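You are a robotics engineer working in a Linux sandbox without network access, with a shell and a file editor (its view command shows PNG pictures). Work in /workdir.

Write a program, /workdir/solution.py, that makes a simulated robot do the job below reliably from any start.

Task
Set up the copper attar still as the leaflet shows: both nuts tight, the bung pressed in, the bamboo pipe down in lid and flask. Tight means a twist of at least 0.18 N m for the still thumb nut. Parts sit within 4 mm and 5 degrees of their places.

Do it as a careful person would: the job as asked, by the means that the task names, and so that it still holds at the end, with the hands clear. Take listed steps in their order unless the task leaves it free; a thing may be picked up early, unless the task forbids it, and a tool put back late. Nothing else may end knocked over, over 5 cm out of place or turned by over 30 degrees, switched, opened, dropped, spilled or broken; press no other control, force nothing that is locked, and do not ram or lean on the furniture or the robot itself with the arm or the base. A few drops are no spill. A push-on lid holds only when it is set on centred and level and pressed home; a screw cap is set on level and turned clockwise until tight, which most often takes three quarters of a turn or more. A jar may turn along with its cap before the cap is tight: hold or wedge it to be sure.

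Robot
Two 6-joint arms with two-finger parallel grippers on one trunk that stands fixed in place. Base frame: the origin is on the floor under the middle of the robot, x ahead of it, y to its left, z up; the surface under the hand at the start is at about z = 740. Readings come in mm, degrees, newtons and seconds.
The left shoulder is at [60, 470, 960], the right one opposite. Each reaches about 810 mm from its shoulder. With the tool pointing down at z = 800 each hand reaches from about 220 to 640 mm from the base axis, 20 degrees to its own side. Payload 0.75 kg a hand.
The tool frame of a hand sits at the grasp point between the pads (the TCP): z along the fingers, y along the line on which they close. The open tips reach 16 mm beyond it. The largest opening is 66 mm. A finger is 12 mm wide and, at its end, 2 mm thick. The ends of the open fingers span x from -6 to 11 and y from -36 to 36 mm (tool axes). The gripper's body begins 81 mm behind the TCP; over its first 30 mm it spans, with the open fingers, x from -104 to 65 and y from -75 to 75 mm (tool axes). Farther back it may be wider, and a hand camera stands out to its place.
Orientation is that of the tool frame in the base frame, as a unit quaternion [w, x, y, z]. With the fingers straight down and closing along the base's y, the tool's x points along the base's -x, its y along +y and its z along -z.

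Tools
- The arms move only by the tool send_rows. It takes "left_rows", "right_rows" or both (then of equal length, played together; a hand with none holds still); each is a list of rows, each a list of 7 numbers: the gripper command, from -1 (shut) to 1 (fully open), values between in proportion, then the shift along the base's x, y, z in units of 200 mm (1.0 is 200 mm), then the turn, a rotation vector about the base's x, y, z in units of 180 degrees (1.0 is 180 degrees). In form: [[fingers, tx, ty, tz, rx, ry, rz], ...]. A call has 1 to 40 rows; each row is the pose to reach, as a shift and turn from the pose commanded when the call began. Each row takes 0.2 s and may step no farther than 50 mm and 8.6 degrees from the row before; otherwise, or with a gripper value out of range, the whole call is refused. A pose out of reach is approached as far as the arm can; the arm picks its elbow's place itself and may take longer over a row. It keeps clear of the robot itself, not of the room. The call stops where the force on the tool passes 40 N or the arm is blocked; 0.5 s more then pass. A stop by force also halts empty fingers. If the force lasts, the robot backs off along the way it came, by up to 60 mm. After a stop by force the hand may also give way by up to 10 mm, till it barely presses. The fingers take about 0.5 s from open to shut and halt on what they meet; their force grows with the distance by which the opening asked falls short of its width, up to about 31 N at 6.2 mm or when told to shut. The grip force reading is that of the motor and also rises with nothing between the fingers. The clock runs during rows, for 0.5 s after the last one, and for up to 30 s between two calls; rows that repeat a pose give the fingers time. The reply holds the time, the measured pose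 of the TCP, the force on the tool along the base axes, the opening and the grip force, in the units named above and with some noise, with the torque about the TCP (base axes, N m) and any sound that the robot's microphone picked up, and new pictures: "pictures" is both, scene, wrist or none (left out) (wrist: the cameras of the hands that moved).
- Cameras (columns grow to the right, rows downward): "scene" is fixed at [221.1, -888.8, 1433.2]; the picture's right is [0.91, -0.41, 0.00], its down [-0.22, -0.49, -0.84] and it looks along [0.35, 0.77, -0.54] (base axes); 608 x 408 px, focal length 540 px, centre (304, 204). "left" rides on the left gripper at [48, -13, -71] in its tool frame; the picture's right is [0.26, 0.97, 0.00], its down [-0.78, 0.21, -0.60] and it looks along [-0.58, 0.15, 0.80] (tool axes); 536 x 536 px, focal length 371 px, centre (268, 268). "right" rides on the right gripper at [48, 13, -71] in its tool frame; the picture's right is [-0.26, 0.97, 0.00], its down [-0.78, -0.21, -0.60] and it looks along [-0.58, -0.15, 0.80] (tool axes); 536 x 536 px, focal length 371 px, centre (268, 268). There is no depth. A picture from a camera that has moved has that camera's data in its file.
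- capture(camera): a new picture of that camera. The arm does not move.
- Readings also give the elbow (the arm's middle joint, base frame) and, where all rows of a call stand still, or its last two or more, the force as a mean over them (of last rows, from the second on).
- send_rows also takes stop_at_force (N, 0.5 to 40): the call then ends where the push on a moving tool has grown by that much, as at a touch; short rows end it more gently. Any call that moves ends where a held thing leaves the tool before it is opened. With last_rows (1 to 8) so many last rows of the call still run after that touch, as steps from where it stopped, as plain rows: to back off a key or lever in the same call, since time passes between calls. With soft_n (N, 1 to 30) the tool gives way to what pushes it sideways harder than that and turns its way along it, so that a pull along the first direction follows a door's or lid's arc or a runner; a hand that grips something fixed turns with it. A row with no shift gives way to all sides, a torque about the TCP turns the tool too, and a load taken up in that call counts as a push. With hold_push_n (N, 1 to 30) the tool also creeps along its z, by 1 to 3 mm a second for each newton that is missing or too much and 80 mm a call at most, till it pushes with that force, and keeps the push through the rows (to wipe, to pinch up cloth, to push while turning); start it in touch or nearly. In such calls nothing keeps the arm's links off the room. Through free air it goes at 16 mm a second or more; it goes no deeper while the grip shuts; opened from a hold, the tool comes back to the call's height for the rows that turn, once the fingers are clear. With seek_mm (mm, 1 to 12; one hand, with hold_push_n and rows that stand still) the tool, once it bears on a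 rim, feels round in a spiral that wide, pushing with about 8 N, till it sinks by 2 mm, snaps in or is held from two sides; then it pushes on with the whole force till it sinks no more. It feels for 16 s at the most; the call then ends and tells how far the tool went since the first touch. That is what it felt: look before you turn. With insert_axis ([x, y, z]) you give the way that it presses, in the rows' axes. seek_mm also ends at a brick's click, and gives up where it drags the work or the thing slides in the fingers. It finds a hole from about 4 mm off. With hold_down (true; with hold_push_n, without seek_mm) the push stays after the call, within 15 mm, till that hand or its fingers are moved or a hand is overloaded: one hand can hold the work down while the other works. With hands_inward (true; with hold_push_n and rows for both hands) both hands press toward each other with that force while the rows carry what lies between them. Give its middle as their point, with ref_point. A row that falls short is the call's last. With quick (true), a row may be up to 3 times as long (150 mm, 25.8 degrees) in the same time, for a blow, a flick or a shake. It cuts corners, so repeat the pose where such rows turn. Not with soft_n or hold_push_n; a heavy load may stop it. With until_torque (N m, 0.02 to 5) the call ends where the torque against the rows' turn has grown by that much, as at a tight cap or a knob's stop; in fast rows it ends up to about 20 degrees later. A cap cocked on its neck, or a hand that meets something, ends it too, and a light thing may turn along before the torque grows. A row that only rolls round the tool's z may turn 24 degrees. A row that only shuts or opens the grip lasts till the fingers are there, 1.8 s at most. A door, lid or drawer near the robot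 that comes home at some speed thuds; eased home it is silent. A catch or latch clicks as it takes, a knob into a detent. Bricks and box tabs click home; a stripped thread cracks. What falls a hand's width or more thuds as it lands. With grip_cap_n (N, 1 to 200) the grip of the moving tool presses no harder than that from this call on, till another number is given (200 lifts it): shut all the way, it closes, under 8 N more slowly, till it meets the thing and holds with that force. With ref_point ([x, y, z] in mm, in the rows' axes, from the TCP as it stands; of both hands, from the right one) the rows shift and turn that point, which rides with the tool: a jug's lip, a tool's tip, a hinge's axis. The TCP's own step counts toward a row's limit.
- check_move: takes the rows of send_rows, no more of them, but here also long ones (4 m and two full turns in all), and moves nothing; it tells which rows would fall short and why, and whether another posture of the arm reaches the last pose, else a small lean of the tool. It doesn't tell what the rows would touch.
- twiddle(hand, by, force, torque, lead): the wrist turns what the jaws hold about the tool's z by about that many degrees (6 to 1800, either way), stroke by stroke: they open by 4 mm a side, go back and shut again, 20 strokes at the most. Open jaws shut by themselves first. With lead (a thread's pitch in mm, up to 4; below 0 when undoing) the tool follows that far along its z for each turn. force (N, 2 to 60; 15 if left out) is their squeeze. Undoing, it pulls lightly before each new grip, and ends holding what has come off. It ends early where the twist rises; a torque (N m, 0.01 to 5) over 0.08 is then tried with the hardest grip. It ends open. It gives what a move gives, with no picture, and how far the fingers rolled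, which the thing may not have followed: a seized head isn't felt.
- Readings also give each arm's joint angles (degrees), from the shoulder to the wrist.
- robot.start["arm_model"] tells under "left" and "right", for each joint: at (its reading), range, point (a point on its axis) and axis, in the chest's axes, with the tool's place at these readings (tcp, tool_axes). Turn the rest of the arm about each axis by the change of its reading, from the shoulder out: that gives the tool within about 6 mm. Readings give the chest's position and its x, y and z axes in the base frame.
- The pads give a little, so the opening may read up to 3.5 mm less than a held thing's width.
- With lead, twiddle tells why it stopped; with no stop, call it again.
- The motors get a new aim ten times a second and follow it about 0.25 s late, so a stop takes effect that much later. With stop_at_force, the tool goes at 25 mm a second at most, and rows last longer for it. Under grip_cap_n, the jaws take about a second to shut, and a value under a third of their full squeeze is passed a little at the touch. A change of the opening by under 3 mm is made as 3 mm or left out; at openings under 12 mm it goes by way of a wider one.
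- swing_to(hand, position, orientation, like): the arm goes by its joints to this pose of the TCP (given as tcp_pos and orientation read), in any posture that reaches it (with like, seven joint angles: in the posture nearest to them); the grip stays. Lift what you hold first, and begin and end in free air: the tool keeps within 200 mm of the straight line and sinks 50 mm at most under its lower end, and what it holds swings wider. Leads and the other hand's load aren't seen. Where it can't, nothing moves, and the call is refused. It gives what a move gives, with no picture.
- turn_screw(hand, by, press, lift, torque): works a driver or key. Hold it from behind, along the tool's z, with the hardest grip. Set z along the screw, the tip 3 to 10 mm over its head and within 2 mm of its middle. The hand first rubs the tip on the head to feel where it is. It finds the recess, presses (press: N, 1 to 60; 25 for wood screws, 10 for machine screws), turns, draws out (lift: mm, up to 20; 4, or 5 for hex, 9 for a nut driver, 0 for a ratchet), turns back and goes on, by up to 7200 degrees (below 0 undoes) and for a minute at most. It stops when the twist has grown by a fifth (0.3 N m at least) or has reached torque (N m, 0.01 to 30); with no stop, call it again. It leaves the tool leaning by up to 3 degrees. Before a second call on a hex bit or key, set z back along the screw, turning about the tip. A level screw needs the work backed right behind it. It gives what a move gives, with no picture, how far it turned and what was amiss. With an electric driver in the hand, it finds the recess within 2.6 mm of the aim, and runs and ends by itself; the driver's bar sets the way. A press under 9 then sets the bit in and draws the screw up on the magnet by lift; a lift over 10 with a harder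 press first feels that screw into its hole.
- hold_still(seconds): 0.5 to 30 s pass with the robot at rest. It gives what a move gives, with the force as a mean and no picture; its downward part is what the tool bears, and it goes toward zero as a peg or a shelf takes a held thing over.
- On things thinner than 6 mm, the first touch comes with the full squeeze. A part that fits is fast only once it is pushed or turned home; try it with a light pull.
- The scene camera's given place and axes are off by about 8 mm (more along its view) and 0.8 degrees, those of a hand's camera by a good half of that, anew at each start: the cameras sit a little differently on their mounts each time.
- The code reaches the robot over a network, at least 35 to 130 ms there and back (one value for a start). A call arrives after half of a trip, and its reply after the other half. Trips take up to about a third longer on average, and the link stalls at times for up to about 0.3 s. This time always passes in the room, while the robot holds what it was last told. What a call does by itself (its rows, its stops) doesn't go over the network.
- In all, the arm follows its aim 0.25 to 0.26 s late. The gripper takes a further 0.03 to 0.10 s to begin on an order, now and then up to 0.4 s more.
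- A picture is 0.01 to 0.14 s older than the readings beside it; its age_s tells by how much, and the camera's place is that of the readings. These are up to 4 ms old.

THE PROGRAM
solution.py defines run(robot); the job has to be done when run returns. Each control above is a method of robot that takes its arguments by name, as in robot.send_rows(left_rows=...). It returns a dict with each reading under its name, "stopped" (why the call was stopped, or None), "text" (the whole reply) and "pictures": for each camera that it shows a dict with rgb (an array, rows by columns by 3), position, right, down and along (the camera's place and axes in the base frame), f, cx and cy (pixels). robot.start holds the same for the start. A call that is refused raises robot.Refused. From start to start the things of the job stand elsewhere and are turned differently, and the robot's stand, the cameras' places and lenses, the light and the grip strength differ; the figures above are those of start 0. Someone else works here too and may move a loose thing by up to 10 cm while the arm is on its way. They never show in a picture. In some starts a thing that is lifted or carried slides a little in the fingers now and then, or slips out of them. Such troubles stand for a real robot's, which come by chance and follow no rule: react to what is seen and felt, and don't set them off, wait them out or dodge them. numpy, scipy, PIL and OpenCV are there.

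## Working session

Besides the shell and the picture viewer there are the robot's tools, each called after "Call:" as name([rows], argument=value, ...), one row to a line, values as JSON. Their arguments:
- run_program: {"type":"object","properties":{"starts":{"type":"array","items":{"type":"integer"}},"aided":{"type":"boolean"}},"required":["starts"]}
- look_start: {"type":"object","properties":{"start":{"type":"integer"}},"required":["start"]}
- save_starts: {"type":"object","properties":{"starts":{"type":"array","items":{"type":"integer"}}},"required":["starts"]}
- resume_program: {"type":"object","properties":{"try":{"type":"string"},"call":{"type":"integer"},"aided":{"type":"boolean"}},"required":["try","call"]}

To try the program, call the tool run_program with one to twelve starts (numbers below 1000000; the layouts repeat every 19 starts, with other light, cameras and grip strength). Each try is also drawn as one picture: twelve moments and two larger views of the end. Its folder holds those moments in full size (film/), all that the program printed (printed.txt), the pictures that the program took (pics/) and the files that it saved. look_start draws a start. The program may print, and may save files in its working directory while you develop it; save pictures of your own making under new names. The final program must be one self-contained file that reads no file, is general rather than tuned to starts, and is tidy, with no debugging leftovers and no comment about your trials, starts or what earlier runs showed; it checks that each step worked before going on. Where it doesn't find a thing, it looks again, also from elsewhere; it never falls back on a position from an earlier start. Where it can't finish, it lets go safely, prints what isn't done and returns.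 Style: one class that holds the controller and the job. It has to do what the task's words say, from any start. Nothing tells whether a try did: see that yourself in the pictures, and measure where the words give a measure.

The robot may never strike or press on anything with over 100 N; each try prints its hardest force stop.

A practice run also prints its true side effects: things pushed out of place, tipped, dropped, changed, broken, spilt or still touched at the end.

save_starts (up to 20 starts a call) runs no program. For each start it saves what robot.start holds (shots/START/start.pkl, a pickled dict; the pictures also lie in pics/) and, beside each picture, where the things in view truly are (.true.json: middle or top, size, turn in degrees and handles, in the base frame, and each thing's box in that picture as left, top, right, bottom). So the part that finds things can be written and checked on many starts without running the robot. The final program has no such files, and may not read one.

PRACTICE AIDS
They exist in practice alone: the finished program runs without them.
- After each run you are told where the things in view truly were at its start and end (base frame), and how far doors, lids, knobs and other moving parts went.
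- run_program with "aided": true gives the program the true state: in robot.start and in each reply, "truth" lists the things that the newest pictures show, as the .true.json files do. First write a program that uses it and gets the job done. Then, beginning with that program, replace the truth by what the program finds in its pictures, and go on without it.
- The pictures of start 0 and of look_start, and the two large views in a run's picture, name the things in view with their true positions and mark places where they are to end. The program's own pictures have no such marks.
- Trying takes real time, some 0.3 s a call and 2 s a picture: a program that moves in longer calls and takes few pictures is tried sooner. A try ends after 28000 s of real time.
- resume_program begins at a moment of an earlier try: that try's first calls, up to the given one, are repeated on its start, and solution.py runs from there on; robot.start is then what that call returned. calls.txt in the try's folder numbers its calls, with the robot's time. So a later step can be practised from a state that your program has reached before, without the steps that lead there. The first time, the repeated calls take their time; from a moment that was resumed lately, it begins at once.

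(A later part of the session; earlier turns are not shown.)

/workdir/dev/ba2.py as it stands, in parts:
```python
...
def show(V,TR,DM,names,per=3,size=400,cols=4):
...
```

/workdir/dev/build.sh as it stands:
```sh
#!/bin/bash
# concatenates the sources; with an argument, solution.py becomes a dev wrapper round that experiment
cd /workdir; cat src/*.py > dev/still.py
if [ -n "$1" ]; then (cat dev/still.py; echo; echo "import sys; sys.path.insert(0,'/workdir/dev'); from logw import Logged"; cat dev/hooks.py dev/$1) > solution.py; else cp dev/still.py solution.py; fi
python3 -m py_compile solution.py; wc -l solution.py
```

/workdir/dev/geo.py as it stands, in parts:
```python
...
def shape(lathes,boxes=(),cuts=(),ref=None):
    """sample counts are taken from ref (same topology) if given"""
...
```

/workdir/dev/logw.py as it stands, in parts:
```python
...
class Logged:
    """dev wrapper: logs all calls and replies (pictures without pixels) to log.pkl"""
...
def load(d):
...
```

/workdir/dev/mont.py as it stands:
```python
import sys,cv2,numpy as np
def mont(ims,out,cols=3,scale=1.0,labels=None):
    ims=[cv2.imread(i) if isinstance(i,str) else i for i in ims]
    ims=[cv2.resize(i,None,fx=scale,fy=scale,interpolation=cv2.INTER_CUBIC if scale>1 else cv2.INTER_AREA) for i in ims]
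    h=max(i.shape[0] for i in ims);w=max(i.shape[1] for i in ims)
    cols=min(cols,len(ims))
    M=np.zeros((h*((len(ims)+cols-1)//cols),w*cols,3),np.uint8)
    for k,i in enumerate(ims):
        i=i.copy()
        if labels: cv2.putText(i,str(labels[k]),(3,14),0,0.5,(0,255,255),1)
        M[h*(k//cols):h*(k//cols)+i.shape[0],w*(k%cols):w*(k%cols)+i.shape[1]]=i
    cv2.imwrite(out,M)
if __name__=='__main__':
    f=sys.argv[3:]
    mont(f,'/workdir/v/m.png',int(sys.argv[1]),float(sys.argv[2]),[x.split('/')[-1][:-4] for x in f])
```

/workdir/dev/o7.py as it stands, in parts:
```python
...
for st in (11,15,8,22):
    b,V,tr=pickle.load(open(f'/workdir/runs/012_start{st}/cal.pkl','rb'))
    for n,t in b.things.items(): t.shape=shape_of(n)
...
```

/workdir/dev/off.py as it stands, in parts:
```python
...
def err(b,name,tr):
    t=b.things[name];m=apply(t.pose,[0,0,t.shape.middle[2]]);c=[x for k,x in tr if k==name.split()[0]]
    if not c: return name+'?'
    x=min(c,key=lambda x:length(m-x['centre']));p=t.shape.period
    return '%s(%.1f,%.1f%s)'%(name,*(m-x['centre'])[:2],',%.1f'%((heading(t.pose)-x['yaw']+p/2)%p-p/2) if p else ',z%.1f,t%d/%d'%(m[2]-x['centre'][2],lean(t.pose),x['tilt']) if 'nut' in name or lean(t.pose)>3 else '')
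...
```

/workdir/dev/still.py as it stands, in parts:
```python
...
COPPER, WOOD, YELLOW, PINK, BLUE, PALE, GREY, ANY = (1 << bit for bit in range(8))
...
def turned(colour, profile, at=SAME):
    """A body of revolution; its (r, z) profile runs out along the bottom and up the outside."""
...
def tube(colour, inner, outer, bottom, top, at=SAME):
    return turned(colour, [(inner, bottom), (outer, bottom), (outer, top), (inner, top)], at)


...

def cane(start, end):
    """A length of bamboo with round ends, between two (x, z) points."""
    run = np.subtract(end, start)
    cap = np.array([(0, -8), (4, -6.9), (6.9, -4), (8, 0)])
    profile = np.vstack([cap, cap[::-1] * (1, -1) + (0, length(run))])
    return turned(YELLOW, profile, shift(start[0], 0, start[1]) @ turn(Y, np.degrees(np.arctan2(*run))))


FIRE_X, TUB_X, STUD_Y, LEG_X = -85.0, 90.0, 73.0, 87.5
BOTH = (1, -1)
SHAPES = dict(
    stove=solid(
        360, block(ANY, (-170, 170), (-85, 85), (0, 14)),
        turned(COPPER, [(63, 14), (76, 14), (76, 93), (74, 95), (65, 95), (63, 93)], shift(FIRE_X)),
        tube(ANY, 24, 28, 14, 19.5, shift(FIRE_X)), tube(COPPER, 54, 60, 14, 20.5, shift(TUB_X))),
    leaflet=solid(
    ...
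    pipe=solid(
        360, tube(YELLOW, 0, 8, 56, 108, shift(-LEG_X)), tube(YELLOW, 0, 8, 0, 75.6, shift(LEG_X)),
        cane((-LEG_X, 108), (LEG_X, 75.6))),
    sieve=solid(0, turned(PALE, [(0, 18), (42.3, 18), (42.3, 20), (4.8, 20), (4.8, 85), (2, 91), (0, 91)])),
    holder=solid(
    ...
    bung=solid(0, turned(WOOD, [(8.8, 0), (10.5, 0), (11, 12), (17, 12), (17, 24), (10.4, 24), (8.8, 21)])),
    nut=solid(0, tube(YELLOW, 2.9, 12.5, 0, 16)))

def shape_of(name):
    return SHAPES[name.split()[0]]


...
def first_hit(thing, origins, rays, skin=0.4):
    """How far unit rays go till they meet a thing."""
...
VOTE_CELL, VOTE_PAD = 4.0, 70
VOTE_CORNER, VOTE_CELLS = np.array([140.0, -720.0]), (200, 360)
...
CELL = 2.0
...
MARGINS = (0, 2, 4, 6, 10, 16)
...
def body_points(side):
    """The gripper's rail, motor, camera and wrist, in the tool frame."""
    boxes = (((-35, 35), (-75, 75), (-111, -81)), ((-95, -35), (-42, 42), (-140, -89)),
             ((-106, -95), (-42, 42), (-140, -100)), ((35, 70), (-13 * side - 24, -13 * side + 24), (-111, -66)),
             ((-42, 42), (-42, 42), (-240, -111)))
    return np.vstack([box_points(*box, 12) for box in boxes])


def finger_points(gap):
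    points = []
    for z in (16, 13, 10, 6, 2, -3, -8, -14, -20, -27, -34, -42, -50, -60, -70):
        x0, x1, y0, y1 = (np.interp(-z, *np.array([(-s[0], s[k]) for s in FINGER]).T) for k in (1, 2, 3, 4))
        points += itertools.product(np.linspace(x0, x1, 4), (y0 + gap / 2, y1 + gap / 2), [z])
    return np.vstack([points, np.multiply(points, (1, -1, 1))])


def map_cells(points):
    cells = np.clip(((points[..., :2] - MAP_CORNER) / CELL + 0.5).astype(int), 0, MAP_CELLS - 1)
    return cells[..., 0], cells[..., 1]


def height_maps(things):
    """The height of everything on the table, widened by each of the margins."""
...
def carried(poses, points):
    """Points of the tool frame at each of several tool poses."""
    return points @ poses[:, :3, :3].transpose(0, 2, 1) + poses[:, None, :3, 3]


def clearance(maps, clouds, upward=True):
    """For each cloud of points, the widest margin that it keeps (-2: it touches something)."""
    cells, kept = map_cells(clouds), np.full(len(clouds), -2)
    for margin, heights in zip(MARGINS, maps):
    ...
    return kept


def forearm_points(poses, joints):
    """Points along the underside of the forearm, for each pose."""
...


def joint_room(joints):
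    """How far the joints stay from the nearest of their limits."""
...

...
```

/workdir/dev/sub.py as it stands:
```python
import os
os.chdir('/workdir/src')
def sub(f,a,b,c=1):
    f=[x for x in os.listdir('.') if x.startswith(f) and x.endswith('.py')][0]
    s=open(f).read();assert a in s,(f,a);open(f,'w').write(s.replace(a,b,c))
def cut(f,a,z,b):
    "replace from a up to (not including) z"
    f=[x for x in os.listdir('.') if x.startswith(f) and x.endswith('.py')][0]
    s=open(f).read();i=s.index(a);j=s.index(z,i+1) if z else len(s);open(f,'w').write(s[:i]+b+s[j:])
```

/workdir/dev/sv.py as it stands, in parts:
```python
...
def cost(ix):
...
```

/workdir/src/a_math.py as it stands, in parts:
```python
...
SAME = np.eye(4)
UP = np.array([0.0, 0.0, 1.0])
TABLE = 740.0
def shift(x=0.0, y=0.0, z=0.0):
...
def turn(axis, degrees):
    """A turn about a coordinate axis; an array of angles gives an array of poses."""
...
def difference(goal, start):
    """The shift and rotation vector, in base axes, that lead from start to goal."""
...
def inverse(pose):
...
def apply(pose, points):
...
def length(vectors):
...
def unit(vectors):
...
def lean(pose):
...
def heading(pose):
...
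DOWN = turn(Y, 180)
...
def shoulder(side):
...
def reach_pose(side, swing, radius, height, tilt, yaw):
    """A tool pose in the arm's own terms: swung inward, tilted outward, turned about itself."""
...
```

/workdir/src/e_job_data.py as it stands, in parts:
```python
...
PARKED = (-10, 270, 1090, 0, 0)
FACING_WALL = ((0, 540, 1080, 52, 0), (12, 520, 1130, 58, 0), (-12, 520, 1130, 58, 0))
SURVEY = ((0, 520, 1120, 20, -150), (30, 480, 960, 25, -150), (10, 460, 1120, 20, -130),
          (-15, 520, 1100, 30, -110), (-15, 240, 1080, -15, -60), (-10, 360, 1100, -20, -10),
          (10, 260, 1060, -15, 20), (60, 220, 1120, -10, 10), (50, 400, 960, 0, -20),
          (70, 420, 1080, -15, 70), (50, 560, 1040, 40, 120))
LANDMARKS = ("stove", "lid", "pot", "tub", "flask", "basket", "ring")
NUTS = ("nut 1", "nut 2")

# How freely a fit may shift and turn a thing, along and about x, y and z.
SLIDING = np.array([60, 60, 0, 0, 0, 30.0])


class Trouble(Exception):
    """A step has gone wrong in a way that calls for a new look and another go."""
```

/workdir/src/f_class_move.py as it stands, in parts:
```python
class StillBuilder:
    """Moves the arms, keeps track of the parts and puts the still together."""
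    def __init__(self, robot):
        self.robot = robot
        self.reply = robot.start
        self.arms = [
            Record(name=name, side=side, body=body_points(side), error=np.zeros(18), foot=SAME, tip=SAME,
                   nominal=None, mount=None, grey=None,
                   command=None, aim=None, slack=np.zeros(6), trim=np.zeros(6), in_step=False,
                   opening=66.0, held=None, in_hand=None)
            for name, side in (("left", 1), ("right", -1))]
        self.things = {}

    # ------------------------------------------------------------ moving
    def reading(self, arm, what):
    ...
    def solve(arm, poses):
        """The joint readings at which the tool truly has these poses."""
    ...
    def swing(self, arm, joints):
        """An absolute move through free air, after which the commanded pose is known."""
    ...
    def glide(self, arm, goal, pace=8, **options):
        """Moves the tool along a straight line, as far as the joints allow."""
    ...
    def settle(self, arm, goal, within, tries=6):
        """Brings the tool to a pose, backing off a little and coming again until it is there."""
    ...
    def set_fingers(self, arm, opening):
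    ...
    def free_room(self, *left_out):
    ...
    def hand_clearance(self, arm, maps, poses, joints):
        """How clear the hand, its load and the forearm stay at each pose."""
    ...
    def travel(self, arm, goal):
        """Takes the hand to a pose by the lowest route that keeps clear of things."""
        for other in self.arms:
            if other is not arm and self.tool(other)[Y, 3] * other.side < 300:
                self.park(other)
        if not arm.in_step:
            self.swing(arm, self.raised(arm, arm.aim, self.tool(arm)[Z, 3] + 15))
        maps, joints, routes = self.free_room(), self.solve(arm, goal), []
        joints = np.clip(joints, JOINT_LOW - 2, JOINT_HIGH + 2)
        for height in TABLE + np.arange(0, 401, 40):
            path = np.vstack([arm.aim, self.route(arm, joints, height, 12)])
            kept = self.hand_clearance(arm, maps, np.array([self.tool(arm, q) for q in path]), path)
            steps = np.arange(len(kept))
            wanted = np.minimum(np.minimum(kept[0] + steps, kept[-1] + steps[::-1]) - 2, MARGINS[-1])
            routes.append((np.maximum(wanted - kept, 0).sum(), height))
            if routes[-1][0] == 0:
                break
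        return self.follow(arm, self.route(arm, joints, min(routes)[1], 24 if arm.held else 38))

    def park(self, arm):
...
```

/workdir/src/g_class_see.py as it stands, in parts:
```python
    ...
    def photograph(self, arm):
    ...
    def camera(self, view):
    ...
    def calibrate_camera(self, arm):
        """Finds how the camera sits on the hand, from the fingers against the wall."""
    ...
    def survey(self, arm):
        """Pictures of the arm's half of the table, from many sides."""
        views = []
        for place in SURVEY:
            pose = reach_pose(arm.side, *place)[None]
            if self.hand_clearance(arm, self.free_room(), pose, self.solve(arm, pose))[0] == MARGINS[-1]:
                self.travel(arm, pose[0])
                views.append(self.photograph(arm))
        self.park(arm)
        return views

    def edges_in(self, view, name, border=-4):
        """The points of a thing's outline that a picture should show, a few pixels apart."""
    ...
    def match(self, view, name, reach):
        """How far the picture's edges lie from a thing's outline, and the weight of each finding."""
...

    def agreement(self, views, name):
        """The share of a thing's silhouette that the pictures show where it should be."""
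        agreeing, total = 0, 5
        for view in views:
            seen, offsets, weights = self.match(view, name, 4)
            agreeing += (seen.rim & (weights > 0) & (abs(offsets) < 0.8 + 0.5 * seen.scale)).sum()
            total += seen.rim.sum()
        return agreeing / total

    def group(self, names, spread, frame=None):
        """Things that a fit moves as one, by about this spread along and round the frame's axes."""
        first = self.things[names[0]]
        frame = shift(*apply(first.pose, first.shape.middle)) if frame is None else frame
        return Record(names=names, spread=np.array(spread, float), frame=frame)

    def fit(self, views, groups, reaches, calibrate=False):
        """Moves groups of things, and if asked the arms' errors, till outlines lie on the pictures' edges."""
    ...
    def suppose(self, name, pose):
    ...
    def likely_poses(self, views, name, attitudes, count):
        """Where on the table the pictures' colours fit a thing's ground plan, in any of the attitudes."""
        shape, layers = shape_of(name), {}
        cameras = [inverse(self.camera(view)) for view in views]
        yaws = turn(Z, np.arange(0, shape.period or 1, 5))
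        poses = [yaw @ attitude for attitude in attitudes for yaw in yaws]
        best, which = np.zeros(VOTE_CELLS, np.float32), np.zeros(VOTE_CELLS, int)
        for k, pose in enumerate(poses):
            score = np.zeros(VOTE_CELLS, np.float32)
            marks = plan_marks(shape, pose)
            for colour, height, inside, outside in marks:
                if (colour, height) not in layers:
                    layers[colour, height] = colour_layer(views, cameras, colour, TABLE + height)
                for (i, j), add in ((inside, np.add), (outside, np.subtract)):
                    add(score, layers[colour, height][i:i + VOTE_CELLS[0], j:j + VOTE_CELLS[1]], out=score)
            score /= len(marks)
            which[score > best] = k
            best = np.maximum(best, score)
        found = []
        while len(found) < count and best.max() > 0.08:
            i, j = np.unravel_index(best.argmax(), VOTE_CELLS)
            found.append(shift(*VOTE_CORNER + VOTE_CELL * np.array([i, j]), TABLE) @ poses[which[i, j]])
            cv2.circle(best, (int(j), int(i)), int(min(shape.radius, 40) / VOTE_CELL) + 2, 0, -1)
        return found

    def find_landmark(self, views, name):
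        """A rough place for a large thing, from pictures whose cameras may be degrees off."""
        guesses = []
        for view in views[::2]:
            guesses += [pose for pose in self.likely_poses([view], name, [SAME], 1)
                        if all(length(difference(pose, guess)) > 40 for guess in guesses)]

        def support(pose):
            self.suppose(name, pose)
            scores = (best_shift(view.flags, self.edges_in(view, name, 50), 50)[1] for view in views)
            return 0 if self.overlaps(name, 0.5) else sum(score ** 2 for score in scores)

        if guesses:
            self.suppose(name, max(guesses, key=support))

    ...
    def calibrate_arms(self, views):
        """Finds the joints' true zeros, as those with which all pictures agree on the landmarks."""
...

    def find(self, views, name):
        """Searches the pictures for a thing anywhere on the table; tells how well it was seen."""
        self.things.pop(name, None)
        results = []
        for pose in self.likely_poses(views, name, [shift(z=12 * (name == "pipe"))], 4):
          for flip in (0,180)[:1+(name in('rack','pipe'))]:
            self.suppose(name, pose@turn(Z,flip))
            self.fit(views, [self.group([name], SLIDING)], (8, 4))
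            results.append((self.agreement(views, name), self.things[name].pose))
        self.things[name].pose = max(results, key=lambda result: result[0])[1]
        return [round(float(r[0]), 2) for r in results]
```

View /workdir/v/m.png

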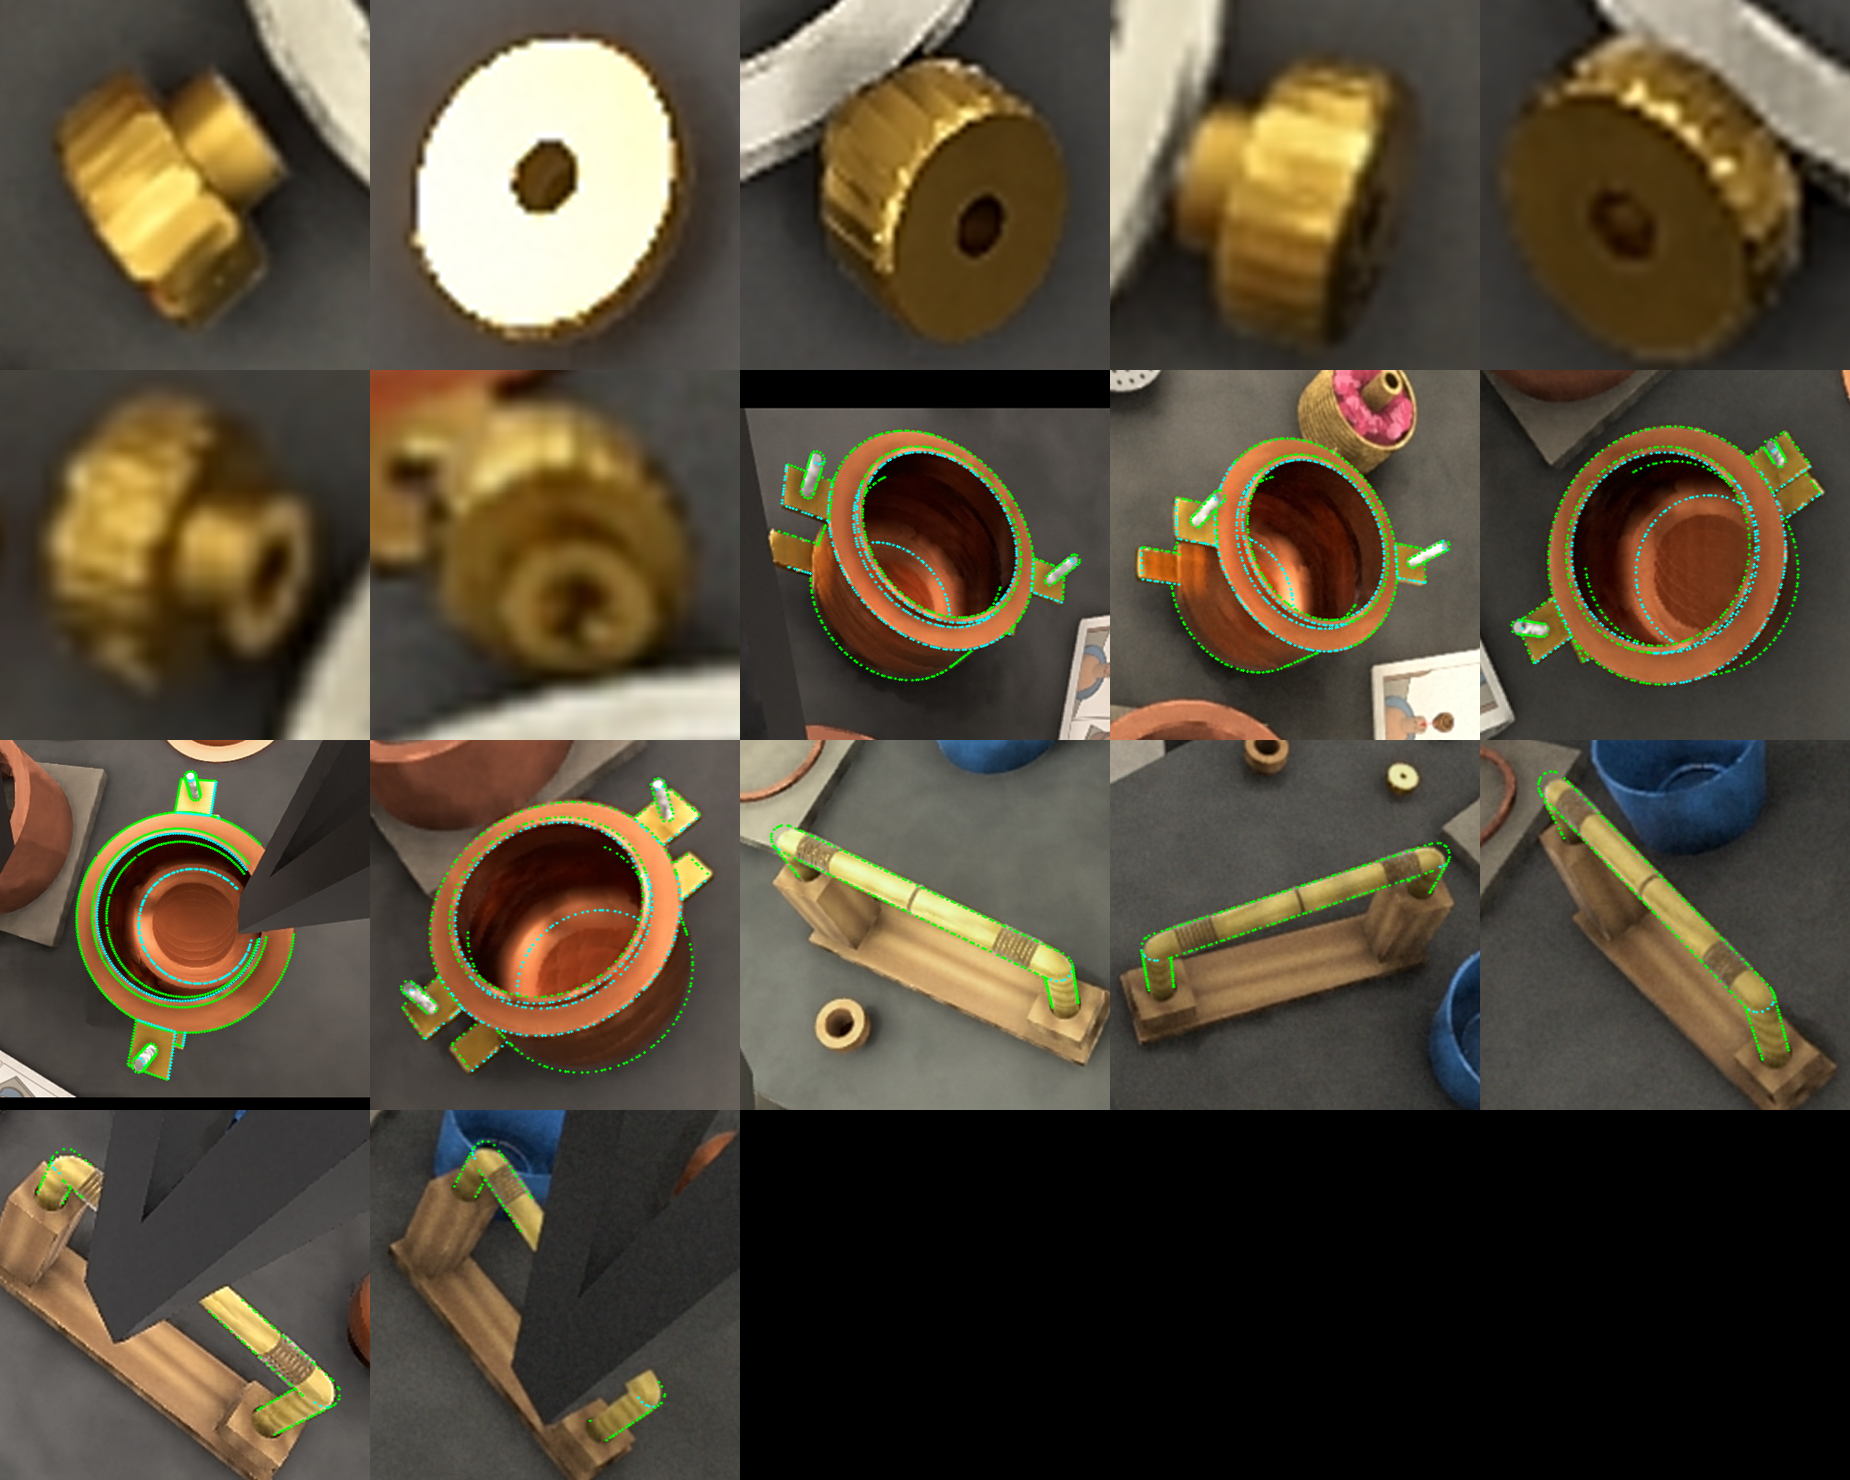

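```bash
cd /workdir/dev; python3 - <<'E'
from sub import *
cut('b','def cane(','FIRE_X, TUB_X','''def cane(start, end, cut_off=False):
    """A length of bamboo between two (x, z) points, with round ends unless its start is cut off."""
    run = np.subtract(end, start)
    cap = np.array([(0, -8), (4, -6.9), (6.9, -4), (8, 0)])
    profile = np.vstack([[(0, 0), (8, 0)] if cut_off else cap, cap[::-1] * (1, -1) + (0, length(run))])
    return turned(YELLOW, profile, shift(start[0], 0, start[1]) @ turn(Y, np.degrees(np.arctan2(*run))))


''')
cut('b','        360, tube(YELLOW, 0, 8, 56','    sieve=solid','''        360, cane((-LEG_X, 56), (-LEG_X, 98), True), cane((-LEG_X, 98), (-77.5, 106.1)),
        cane((-77.5, 106.1), (80, 77)), cane((80, 77), (LEG_X, 68)), cane((LEG_X, 0), (LEG_X, 68), True)),
''')
sub('b','tube(YELLOW, 2.9, 12.5, 0, 16)','turned(YELLOW, [(2.9, 0), (6.2, 0), (6.2, 7), (12.6, 7), (12.6, 16), (2.9, 16)])')
cut('g','        found = []\n        while len(found)','    def find_landmark','''        peaks = np.argwhere((best == cv2.dilate(best, np.ones((9, 9), np.uint8))) & (best > 0.06))
        peaks = sorted(peaks, key=lambda peak: -best[tuple(peak)])[:count]
        return [shift(*VOTE_CORNER + VOTE_CELL * peak, TABLE) @ poses[which[tuple(peak)]] for peak in peaks]

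''')
cut('g','    def agreement','    def group','''    def agreement(self, views, name):
        """The share of a thing's outline that the pictures show where it should be."""
        agreeing, total = 0, 5
        for view in views:
            seen, offsets, weights = self.match(view, name, 4)
            worth = np.where(seen.rim, 1, 0.3)
            agreeing += worth[(weights > 0) & (abs(offsets) < 0.8 + 0.5 * seen.scale)].sum()
            total += worth.sum()
        return agreeing / total

''')
cut('g','    def find(self, views, name)',None,'''    def best_pose(self, views, name, guesses, spread, reaches, enough=1.0):
        """Fits a thing from each guess and keeps the best; tells how well that agrees with the pictures."""
        best, best_pose = 0.0, None
        for guess in guesses:
            self.suppose(name, guess)
            self.fit(views, [self.group([name], spread)], reaches)
            score = self.agreement(views, name)
            if best_pose is None or score > best:
                best, best_pose = score, self.things[name].pose
            if best > enough:
                break
        if best_pose is not None:
            self.suppose(name, best_pose)
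        return best

    def find_attitude(self, views, name):
        """Tries a thing that may have tipped over every way up, where it lies."""
        thing = self.things[name]
        views = sorted(views, key=lambda view: -self.edges_in(view, name).count)[:4]
        tips = [SAME, turn(Y, 180)] + [turn(Z, yaw) @ turn(Y, tilt) for tilt in (47, 95) for yaw in range(0, 360, 45)]
        middle = apply(thing.pose, thing.shape.middle)
        guesses = [shift(*middle) @ tip @ shift(*-thing.shape.middle) for tip in tips]
        score = self.best_pose(views, name, guesses, TUMBLING, (12, 7, 5, 3))
        if lean(self.things[name].pose) > 15:
            return score
        middle = apply(self.things[name].pose, thing.shape.middle)
        return self.best_pose(views, name, [shift(*middle - thing.shape.middle)], SLIDING + (0, 0, 5, 0, 0, 0), (4, 3))

    def find(self, views, name):
        """Searches the pictures for a thing anywhere on the table; tells whether it was found."""
        self.things.pop(name, None)
        heights, points = self.free_room()[0], shape_of(name).points

        def stands_free(pose):
            placed = apply(pose, points)
            return (placed[:, Z] < heights[map_cells(placed)] - 2).mean() < 0.3

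        guesses = self.likely_poses(views, name, [shift(z=z) for z in STANDS_AT.get(name, (0,))], 30)
        guesses = list(filter(stands_free, guesses))[:8]
        if name in NUTS:
            results = []
            for guess in guesses[:4]:
                if self.best_pose(views, name, [guess], SLIDING + (0, 0, 5, 0, 0, 0), (8, 4)) > 0.2:
                    self.find_attitude(views, name)
                results.append((self.agreement(views, name), self.things[name].pose))
                if results[-1][0] > SURE:
                    break
            score, self.things[name].pose = max(results, key=lambda result: result[0])
        else:
            flips = turn(Z, [0, 180] if shape_of(name).period == 360 else [0])
            guesses = [guess @ flip for guess in guesses for flip in flips]
            score = self.best_pose(views, name, guesses, SLIDING, (8, 4), SURE)
        if score < SEEN:
            self.things.pop(name, None)
        return score >= SEEN

    def viewpoints(self, arm, name, taken):
        """Tool poses from which the arm can look at a thing, and how much each would show."""
        thing = self.things[name]
        middle = apply(thing.pose, thing.shape.middle)
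        ahead = middle - shoulder(arm.side)
        facing = shift(*middle) @ turn(Z, np.degrees(np.arctan2(ahead[Y], ahead[X])))
        poses = np.array([facing @ turn(X, roll) @ turn(Y, -tilt) @ turn(Z, yaw) @ DOWN
                          @ shift(*-apply(arm.mount, UP * (distance + thing.shape.radius)))
                          for roll in (-20, 0, 20) for tilt in (-20, 0, 15, 30, 45)
                          for yaw in range(-150, 151, 50) for distance in (120, 170, 260)])
        joints = self.solve(arm, poses)
        poses, joints = poses[joint_room(joints) > 0], joints[joint_room(joints) > 0]
        eyes = (poses @ arm.mount)[:, :3, 3]
        points = apply(thing.pose, thing.shape.points[::1 + len(thing.shape.points) // 60])
        rays = unit(eyes[:, None] - points).reshape(-1, 3)
        shown = np.ones(len(rays), bool)
        for other in self.things.values():
            if other is not thing:
                shown &= np.isinf(first_hit(other, np.tile(points, (len(eyes), 1)), rays))
        directions = unit(eyes - middle)
        worth = shown.reshape(len(eyes), len(points)).mean(axis=1) - length(eyes - middle) / 700
        worth -= abs(directions[:, Z] - 0.85) / 2 + abs(joints - arm.aim).max(axis=1) / 1000
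        for view in taken:
            worth -= 0.5 * np.maximum(0, 1 - length(directions - unit(self.camera(view)[:3, 3] - middle)) / 0.7)
        clear = self.hand_clearance(arm, self.free_room(), poses, joints) == MARGINS[-1]
        return [(value, arm, pose) for value, pose in zip(worth[clear], poses[clear])]

    def look_at(self, name, views, count=1):
        """Adds close pictures of a thing's place, each from a new side."""
        for _ in range(count):
            choices = [choice for arm in self.arms if not arm.held for choice in self.viewpoints(arm, name, views)]
            if choices:
                _, arm, pose = max(choices, key=lambda choice: choice[0] + 0.15 * (choice[1] is self.working))
                arm.opening = 66
                self.travel(arm, pose)
                views = views + [self.photograph(arm)]
        return views

    def take_stock(self):
        """Calibrates cameras and arms, and finds everything on the table."""
        views = []
        for arm in self.arms:
            self.swing(arm, self.solve(arm, reach_pose(arm.side, *PARKED)))
        for arm in reversed(self.arms):
            self.calibrate_camera(arm)
            views += self.survey(arm)
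        self.calibrate_arms(views)
        self.things = {}
        for name in [name for name in SHAPES if name != "nut"]:
            self.find(views, name)
        self.fit(views, [self.group([name], SLIDING) for name in self.things], (6, 4, 3), calibrate=True)
        for name in NUTS:
            self.find(views, name)
        return views

''')
sub('f','        self.things = {}\n','        self.working = None\n        self.things = {}\n        self.built = ["stove"]\n')
cut('f','        for other in self.arms:\n            if other is not arm and','        if not arm.in_step','''        if self.working is not None and self.working is not arm:
            self.park(self.working)
        self.working = arm
''')
sub('g','''        self.park(arm)
        return views''','''        return views''')
cut('e','SURVEY = ',None,'''SURVEY = ((0, 520, 1120, 20, -150), (30, 480, 960, 25, -150), (10, 460, 1120, 20, -130),
          (-15, 240, 1080, -15, -60), (10, 260, 1060, -15, 20), (60, 220, 1120, -10, 10),
          (50, 400, 960, 0, -20), (70, 420, 1080, -15, 70), (50, 560, 1040, 40, 120),
          (10, 600, 1100, 35, 150))
LANDMARKS = ("stove", "lid", "pot", "tub", "flask", "basket", "ring")
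NUTS = ("nut 1", "nut 2")
STANDS_AT = {"pipe": (12,), "nut 1": (0, 10), "nut 2": (0, 10)}

# The share of an outline that has to agree with the pictures.
SEEN, SURE = 0.45, 0.7

# How freely a fit may shift and turn a thing, along and about x, y and z.
SLIDING = np.array([60, 60, 0, 0, 0, 30.0])
TUMBLING = np.array([20, 20, 10, 40, 40, 40.0])
IN_FINGERS = np.array([3, 1, 3, 5, 10, 4.0])
IN_SEAT = np.array([4, 4, 4, 4, 4, 4.0])
CAMERA_DRIFT = np.array([1, 1, 0.7, 0.15, 0.15, 0.15])


def grip(tips, width, x=0.0, y=0.0, roll=0.0, spare=7.0, cost=0.0, every=10):
    """A place to hold a part: the height of the fingertips on it, and its width between them."""
    return Record(at=shift(x, y, tips) @ turn(X, roll), width=width, opening=width + 2 * spare, cost=cost, every=every)


GRIPS = dict(
    burner=[grip(8, 43.5, spare=5), grip(21.5, 17, cost=2)],
    pot=[grip(82, 15, y=54 * s) for s in BOTH],
    sieve=[grip(68, 9.6)],
    basket=[grip(45, 19)],
    ring=[grip(1.5, 10.8, y=55.6 * s, spare=5) for s in BOTH],
    lid=[grip(35, 26)],
    nut=[grip(7.5, 25.5, spare=5)],
    tub=[grip(44, 3.2, y=55.7 * s, roll=-7.5 * s) for s in BOTH],
    flask=[grip(98, 29.5, spare=9)],
    bung=[grip(13.5, 34, spare=6)],
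    pipe=[grip(81, 16, x=8, every=180)])
GRIP_TILTS = np.arange(-70, 71, 5)
GRIP_YAWS = np.arange(0, 360, 10)


def seat(base, at, *gates, push=0.0):
    """Where a part belongs on another; gates are the heights over that place at which it has to thread in."""
    return Record(base=base, at=at, gates=gates, push=push)


# The leaflet's steps, in their order.
SEATS = {
    "burner": seat("stove", shift(FIRE_X, 0, 14), 6),
    "pot": seat("stove", shift(FIRE_X, 0, 53), 42, 12),
    "sieve": seat("pot", shift(z=3), 97),
    "basket": seat("sieve", shift(z=20), 77),
    "ring": seat("pot", shift(z=93), 7),
    "lid": seat("pot", shift(z=101), 20),
    "nut 1": seat("pot", shift(0, STUD_Y, 104), 17),
    "nut 2": seat("pot", shift(0, -STUD_Y, 104), 17),
    "tub": seat("stove", shift(TUB_X, 0, 14), 7),
    "flask": seat("tub", shift(z=4), 7),
    "bung": seat("flask", shift(z=113), 12, push=30),
    "pipe": seat("stove", shift(2.5, 0, 135), 20)}


class Trouble(Exception):
    """A step has gone wrong in a way that calls for a new look and another go."""


def grasps_of(name):
    """Every way to hold a part, by grip, tilt and yaw: the tool's pose on the part, and a cost."""
    alone = shift(500, 0, TABLE + 300)
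    maps = height_maps([Record(shape=shape_of(name), pose=alone)])
    poses, costs = [], []
    for hold, tilt in itertools.product(GRIPS[name.split()[0]], GRIP_TILTS):
        slant = np.radians(min(abs(tilt), 60))
        pad = shift(z=3 * np.cos(slant) + 5.5 * np.sin(slant))
        poses.append(turn(Z, GRIP_YAWS) @ hold.at @ pad @ turn(Y, -tilt) @ DOWN @ shift(-3, 0, -13))
        costs.append(np.where(GRIP_YAWS % hold.every, np.inf, hold.cost)
                     + crowding(maps, alone @ poses[-1], body_points(0), hold.opening))
    layout = (-1, len(GRIP_TILTS), len(GRIP_YAWS))
    return np.reshape(poses, layout + (4, 4)), np.reshape(costs, layout)


def crowding(maps, poses, body, opening):
    """A cost for how near the hand comes to things at each pose."""
    for_body = {-2: np.inf, 0: 30, 2: 10, 4: 4, 6: 1.5, 10: 0.5, 16: 0}
    for_fingers = {-2: np.inf, 0: 8, 2: 3, 4: 1, 6: 0.4, 10: 0.1, 16: 0}
    margins = zip(clearance(maps, carried(poses, body)), clearance(maps, carried(poses, finger_points(opening)), False))
    return np.array([for_body[a] + for_fingers[b] for a, b in margins])


def best_by_symmetry(costs, period):
    """For each grasp, the least cost among those that the part's symmetry makes the same."""
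    step = max(period // 10, 1)
    return np.min([np.roll(costs, k, axis=-1) for k in range(0, len(GRIP_YAWS), step)], axis=0)


''')
open('h_class_work.py','w').write('''    # ------------------------------------------------------------ planning

    def posture_costs(self, arm, maps, poses, stroke, opening):
        """How awkward each tool pose is, with a straight stroke upward from it (inf: impossible)."""
        joints, costs = self.solve(arm, poses), np.full(poses.shape[:-2], np.inf)
        room = np.minimum(joint_room(joints), joint_room(self.solve(arm, shift(z=stroke) @ poses)))
        tilt = lean(poses @ DOWN)
        able = (room > 0) & (tilt < 62)
        costs[able] = (tilt[able] / 22) ** 2 + 20 / (1 + room[able]) + crowding(maps, poses[able], arm.body, opening)
        costs[able] += np.where(clearance(maps, forearm_points(poses[able], joints[able])) < 10, np.inf, 0)
        return costs

    def grasp_costs(self, name, maps, poses, stroke):
        """Posture costs of a part's grasps, by arm, grip, tilt and yaw."""
        return np.array([[self.posture_costs(arm, maps, tools, stroke, hold.opening)
                          for tools, hold in zip(poses, GRIPS[name.split()[0]])] for arm in self.arms])

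    def seat_pose(self, name):
        return self.things[SEATS[name].base].pose @ SEATS[name].at

    def free_spots(self, name, maps):
        """Places on the table with room to set a part down, spread over what the arms reach."""
        room = cv2.distanceTransform((maps[0] < TABLE + 1).astype(np.uint8), cv2.DIST_L2, 5) * CELL
        needed = length(shape_of(name).points[:, :2]).max() + 10
        spots = []
        for x, y in itertools.product((230, 390), range(-560, 560, 160)):
            block_of = np.stack(np.meshgrid(x + np.arange(0, 160, 8), y + np.arange(0, 160, 8)), axis=-1).reshape(-1, 2)
            spare = np.minimum(room[map_cells(block_of)], block_of[:, X] - 190) - needed
            if spare.max() > 0:
                spots.append(shift(*block_of[np.minimum(spare, 50).argmax()], TABLE))
        return spots

    def plan(self, name, aside=False):
        """Chooses arm and grasp for taking a part to its seat, or to a spot from where that works better."""
        thing, maps = self.things[name], self.free_room(name)
        if not thing.shape.period:
            level = np.cross(UP, thing.pose[:3, Z]) @ thing.pose[:3, :3]
            thing.pose = thing.pose @ turn(Z, np.degrees(np.arctan2(level[Y], level[X])))
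        grasps, own = grasps_of(name)
        period = thing.shape.period
        picking = own + self.grasp_costs(name, maps, thing.pose @ grasps, 40)
        placing = self.grasp_costs(name, maps, self.seat_pose(name) @ grasps, SEATS[name].gates[0] + 12)
        placing = best_by_symmetry(placing, period)
        options = [] if aside else [(picking + placing, None)]
        if aside or options[0][0].min() > picking.min() + placing.min() + 5 or np.isinf(options[0][0].min()):
            for spot in self.free_spots(name, maps):
                there = self.grasp_costs(name, maps, spot @ grasps, 40)
                for yaw in range(0, period or 1, 10):
                    turned_there = np.roll(there, -yaw // 10, axis=-1)
                    onward = (own + turned_there + placing).min() - own.min() + 4
                    options.append((picking + best_by_symmetry(turned_there, period) + onward, spot @ turn(Z, yaw)))
        costs, spot = min(options, key=lambda option: option[0].min(), default=(np.array(np.inf), None))
        if np.isinf(costs.min()):
            raise Trouble(f"no grasp takes the {name} to its place")
        choice = np.unravel_index(costs.argmin(), costs.shape)
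        return Record(arm=self.arms[choice[0]], hold=GRIPS[name.split()[0]][choice[1]],
                      grasp=grasps[choice[1:]], spot=spot, cost=costs.min())

    # ------------------------------------------------------------ handling

    def confirm(self, arm, name):
        """Looks at a part from where the hand is, and corrects its place."""
        before = self.things[name].pose
        spread = SLIDING * (1, 1, 1, 1, 1, bool(shape_of(name).period))
        score = self.best_pose([self.photograph(arm)], name, [before], spread, (10, 6, 4))
        if score < SEEN:
            self.things[name].pose = before
            raise Trouble(f"the {name} isn't where it was")
        return length(difference(self.things[name].pose, before)[:3])

    def pick(self, name, plan):
        arm = plan.arm

        def at_grasp(height=0.0):
            return shift(z=height) @ self.things[name].pose @ plan.grasp

        arm.opening = 66
        self.travel(arm, at_grasp(40))
        self.confirm(arm, name)
        arm.opening = plan.hold.opening
        self.settle(arm, at_grasp(30), 2)
        self.settle(arm, at_grasp(2), 2, tries=2)
        self.confirm(arm, name)
        self.settle(arm, at_grasp(), 0.8, tries=4)
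        self.set_fingers(arm, plan.hold.width + 3)
        self.set_fingers(arm, 0)
        if abs(self.reading(arm, "finger_gap") + 1.5 - plan.hold.width) > 4.5:
            self.let_go(arm, plan.hold.opening)
            raise Trouble(f"the fingers missed the {name}")
        arm.held, arm.in_hand = name, inverse(self.tool(arm)) @ self.things[name].pose
        self.glide(arm, at_grasp(40), 5)

    def let_go(self, arm, opening):
        gap = self.reading(arm, "finger_gap")
        self.set_fingers(arm, gap + 4)
        self.set_fingers(arm, max(opening, gap + 8))
        if arm.held:
            self.things[arm.held].pose = self.tool(arm) @ arm.in_hand
        arm.held, arm.trim, arm.aim = None, np.zeros(6), self.joints(arm)
        self.glide(arm, shift(z=45) @ self.tool(arm), 6)

    def measure_hold(self, arm, base=None):
        """Sees how the held part sits in the fingers, and how far from its known place the base shows."""
        name, view = arm.held, self.photograph(arm)
        tool = self.tool(arm, view.joints)
        pads = tool @ shift(3, 0, 13)
        results = []
        for tip in [SAME] + [turn(axis, angle) for axis, angle in ((X, 7), (X, -7), (Y, 12), (Y, -12), (Y, 25), (Y, -25))]:
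            self.things[name].pose = pads @ tip @ inverse(pads) @ tool @ arm.in_hand
            self.fit([view], [self.group([name], IN_FINGERS, pads)], (10, 10, 6, 4, 4))
            results.append((self.agreement([view], name), self.things[name].pose))
            if results[-1][0] > SURE:
                break
        score, self.things[name].pose = max(results, key=lambda result: result[0])
        arm.in_hand = inverse(tool) @ self.things[name].pose
        if base is None:
            return SAME
        known = {part: self.things[part].pose for part in self.built}
        self.fit([view], [self.group(self.built, CAMERA_DRIFT, shift(*tool[:3, 3]))], (8, 5, 4))
        drift = self.things[base].pose @ inverse(known[base])
        for part, pose in known.items():
            self.things[part].pose = pose
        return drift

    def handiest(self, arm, goal, stroke, opening):
        """Of the poses that put the held part at the goal, the one that suits the arm best."""
        goals = goal @ turn(Z, np.arange(0, 360, shape_of(arm.held).period or 5))
        costs = self.posture_costs(arm, self.free_room(), goals @ inverse(arm.in_hand), stroke, opening)
        return goals[costs.argmin()]

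    def lower(self, arm, goal, start, end):
        """Lowers the held part from one height over its goal to another; tells how high it stays."""
        tool = goal @ inverse(arm.in_hand)
        height = start
        while height > end:
            height = max(end, height - (5 if start - height < 15 or height - end < 15 else 12))
            self.glide(arm, shift(z=height) @ tool, 3)
            error = difference(self.tool(arm), shift(z=height) @ tool)
            DEBUG and print("   low %.0f" % height, error[:3].round(1), end=";")
            if error[Z] > 4:
                break
        return height + error[Z]

    def place(self, name, plan):
        arm, seated = plan.arm, plan.spot is None
        gates = SEATS[name].gates if seated else (2,)
        goal = self.handiest(arm, self.seat_pose(name) if seated else plan.spot, gates[0] + 12, plan.hold.opening)
        self.travel(arm, shift(z=gates[0] + 12) @ goal @ inverse(arm.in_hand))
        base = SEATS[name].base if seated else None
        seen = self.measure_hold(arm, base) @ goal
        for gate, end in zip(gates, [gate + 3 for gate in gates[1:]] + [-3]):
            self.settle(arm, shift(z=gate + 3) @ seen @ inverse(arm.in_hand), 1)
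            seen = self.measure_hold(arm, base) @ goal
            self.settle(arm, shift(z=gate + 2) @ seen @ inverse(arm.in_hand), 0.6)
            self.lower(arm, seen, gate + 2, end)
        self.let_go(arm, plan.hold.opening)

    def inspect(self, name):
        """Looks at a part in its seat; gives how well it shows, and its offset from the seat."""
        views = self.look_at(name, [], 2)
        goal = self.seat_pose(name)
        period = shape_of(name).period
        if period and abs((heading(inverse(goal) @ self.things[name].pose) + 90) % 360) > 180 and period == 180:
            goal = goal @ turn(Z, 180)
        score = self.best_pose(views, name, [goal, self.things[name].pose], IN_SEAT * (1, 1, 1, 1, 1, bool(period)), (10, 6, 4, 3), SURE)
        return score, inverse(goal) @ self.things[name].pose
''')
E
cat > hooks.py <<'E'

# ---- dev hooks
import time as _t, pickle as _pk
DEBUG=True
np.set_printoptions(suppress=True,linewidth=200)
_N={'clay stove':'stove','spirit burner':'burner','still pot':'pot','steam sieve':'sieve','petal basket':'basket','sealing ring':'ring','still lid':'lid','cooling tub':'tub','receiver flask':'flask','bamboo pipe':'pipe','still thumb nut':'nut','cork bung':'bung','nut holder':'holder','pipe holder':'rack','leaflet':'leaflet'}
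def _f(a,n=1): return '('+','.join('%.*f'%(n,x) for x in a)+')'
_LOG=open('dev.txt','w')
_print=print
def print(*a,**k): _print(*a,**k,file=_LOG,flush=True)
def _state(b): return dict(arms=[dict(vars(a)) for a in b.arms],things={n:t.pose for n,t in b.things.items()},rest={k:v for k,v in vars(b).items() if k not in('arms','things','robot','reply','working')},working=b.working and b.working.name)
def save(b,tag):
    _pk.dump(_state(b),open('state_%s.pkl'%tag,'wb'));print('\n== saved',tag,'call',b.robot.n,'t=%d'%b.reply['time_s'],'cpu %d'%_t.process_time())
def restore(b,f):
    s=_pk.load(open(f,'rb'))
    for a,d in zip(b.arms,s['arms']): vars(a).update(d);a.body=body_points(a.side)
    for n,p in s['things'].items(): b.suppose(n,p)
    vars(b).update(s['rest']);b.working=b.arms[s['working']=='right']
def _wrap(name,show):
    f=getattr(StillBuilder,name)
    def g(self,*a,**k):
        r=f(self,*a,**k);show(self,r,*a,**k);return r
    setattr(StillBuilder,name,g)
_last={}
_V=open('views.pkl','wb')
def _snap(b,tag,n=1):
    _pk.dump((tag,b.robot.n,_state(b),[(c,v.arm.name,v.joints,v.gap,v.lens) for c,v in _last['v'][-n:]]),_V);_V.flush()
_wrap('photograph',lambda b,r,*a:_last.update(v=(_last.get('v',[])+[(b.robot.n,r)])[-4:]))
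_wrap('agreement',lambda b,r,*a:_last.update(s=r))
_wrap('plan',lambda b,r,n,*a,**k:print(' plan',n,r.arm.name,'cost %.1f'%r.cost,'tilt %.0f'%lean(r.grasp@DOWN),'w',r.hold.width,'at',_f(b.things[n].pose[:3,3],0),'lean %.0f'%lean(b.things[n].pose),'' if r.spot is None else 'via'+_f(r.spot[:2,3],0)) or _last.update(g=r.grasp))
_wrap('confirm',lambda b,r,a,n:print('  confirm#%d %.2f d%.1f'%(b.robot.n,_last['s'],r),end='') or _snap(b,'confirm '+n))
_wrap('pick',lambda b,r,n,p:print('  gap',b.reading(p.arm,'finger_gap'),'sag',_f(difference(b.tool(p.arm),b.tool(p.arm,p.arm.aim)))))
_P=shift(3,0,13)
_wrap('measure_hold',lambda b,r,a,*k:print('  hold#%d %.2f'%(b.robot.n,b.agreement([_last['v'][-1][1]],a.held)),_f(difference(inverse(_P)@a.in_hand@_last.get('g',inverse(a.in_hand))@_P,SAME)),'drift',_f(difference(r@b.tool(a),b.tool(a))),'q',_f(b.joints(a),0)) or _snap(b,'hold '+a.held))
_wrap('inspect',lambda b,r,n:print('\n  inspect#%d %.2f'%(b.robot.n,r[0]),_f(difference(r[1],SAME))) or _snap(b,'inspect '+n,2))
_wrap('send',lambda b,r,*a,**k:r or print('  STOP#%d'%b.robot.n,b.reply['stopped'],[l for l in b.reply['text'].split('\n') if 'reach' in l]))
def _sound(b,r,*a,**k):
    for k,v in b.reply.items():
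        if 'sound' in k or 'heard' in k: print('  SOUND#%d'%b.robot.n,v)
_wrap('send',_sound)
E
cat > x_a.py <<'E'
def run(robot):
    b=StillBuilder(Logged(robot));V=b.take_stock()
    print({n:round(float(b.agreement(V,n)),2) for n in b.things},[(_f(b.things[n].pose[:3,3]),int(lean(b.things[n].pose))) for n in NUTS if n in b.things])
    for n in SEATS:
        if n in NUTS: continue
        save(b,n)
        try:
            while True:
                p=b.plan(n);b.pick(n,p);b.measure_hold(p.arm);b.place(n,p)
                if p.spot is None: break
            b.inspect(n);b.built.append(n)
        except Trouble as e: print('TROUBLE',e);return
    save(b,'end')
E
./build.sh x_a.py; cat > o8.py <<'E'
from off import *
for st in sys.argv[1:]:
    b,V,tr=pickle.load(open(f'/workdir/runs/012_start{st}/cal.pkl','rb'));t=time.time();b.things={}
    for n in [*list(SHAPES)[:-1],*NUTS]: b.find(V,n)
    print(st,round(time.time()-t),' '.join(err(b,n,tr)+'%.2f'%b.agreement(V,n) for n in ('leaflet','pipe',*NUTS) if n in b.things),len(b.things))
    for n in SEATS:
        t=time.time()
        try: r=b.plan(n);print('   ',n,r.arm.name[0],'c%.1f'%r.cost,'t%.0f'%lean(r.grasp@DOWN),'' if r.spot is None else r.spot[:2,3],'%.1fs'%(time.time()-t),end=';')
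        except Trouble as e: print(e,end=';')
        b.things[n].pose=b.seat_pose(n)
    print()
E
export OMP_NUM_THREADS=1; python3 o8.py 11 15 > /tmp/a & python3 o8.py 8 22; wait; cat /tmp/a
```

```text
1363 solution.py
8 15 leaflet(-4.6,1.8,-0.2)0.86 pipe(-4.9,0.4,0.5)0.78 nut 1(-5.5,0.6,z-0.7,t0/0)0.75 nut 2(-4.2,0.5,z-1.1,t0/0)0.83 16
    burner l c7.5 t10  1.0s;    pot l c3.5 t15  0.8s;    sieve l c4.9 t25  0.5s;    basket l c8.3 t25  0.3s;    ring l c13.2 t10  0.8s;    lid l c4.4 t25  0.5s;    nut 1 l c9.1 t35  0.4s;    nut 2 r c15.3 t40  0.3s;    tub r c4.4 t8  0.9s;    flask r c1.8 t5  0.7s;    bung r c4.6 t20  0.6s;    pipe r c6.5 t30  0.6s;
22 14 leaflet(-2.6,-4.2,-0.2)0.87 pipe(-5.1,-2.7,0.1)0.78 nut 1(-1.9,-2.4,z-0.4,t89/90)0.79 nut 2(-3.9,-2.1,z-0.6,t0/0)0.76 16
    burner l c5.3 t5  1.0s;    pot l c2.4 t5  1.0s;    sieve l c11.1 t35  0.4s;    basket l c3.2 t15  0.5s;    ring l c12.5 t5  1.0s;    lid l c2.9 t15  0.5s;    nut 1 l c10.8 t45  2.3s;    nut 2 r c8.7 t5 [270.  72.] 2.3s;    tub r c4.9 t8  0.6s;    flask r c4.0 t20  0.3s;    bung r c4.1 t20  0.5s;    pipe r c15.4 t55  1.9s;
11 14 leaflet(5.7,1.7,-0.2)0.81 pipe(6.7,0.2,0.3)0.77 nut 1(5.3,0.3,z-0.2,t0/0)0.83 nut 2(6.2,-0.2,z0.4,t0/0)0.78 16
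    burner l c5.1 t10  0.9s;    pot l c2.2 t0  1.1s;    sieve l c2.8 t15  0.5s;    basket l c3.0 t10  0.5s;    ring l c12.4 t5  1.1s;    lid l c2.7 t15  0.6s;    nut 1 l c5.6 t20  0.7s;    nut 2 r c3.6 t15  0.7s;    tub r c3.7 t17  1.1s;    flask r c1.4 t0  0.6s;    bung r c2.3 t5  0.6s;    pipe r c2.9 t10  0.5s;
15 14 leaflet(4.6,124.5,0.2)0.53 pipe(8.0,-1.1,0.3)0.78 nut 1(7.4,-1.1,z0.1,t0/0)0.88 nut 2(7.6,-0.9,z-1.4,t50/47)0.88 16
    burner l c12.9 t5 [246. -72.] 5.4s;    pot l c26.8 t0 [510. 328.] 2.4s;    sieve l c11.7 t15 [398. -48.] 2.3s;    basket l c14.8 t15 [398. -48.] 2.2s;    ring r c19.8 t40  0.8s;    lid l c12.7 t50  1.2s;    nut 1 r c2.7 t10  0.4s;    nut 2 r c10.0 t35  0.3s;    tub r c10.7 t17 [286.  72.] 4.1s;    flask r c8.0 t5 [286.  72.] 2.8s;    bung l c9.0 t35  3.2s;    pipe r c16.8 t55  2.0s;
```

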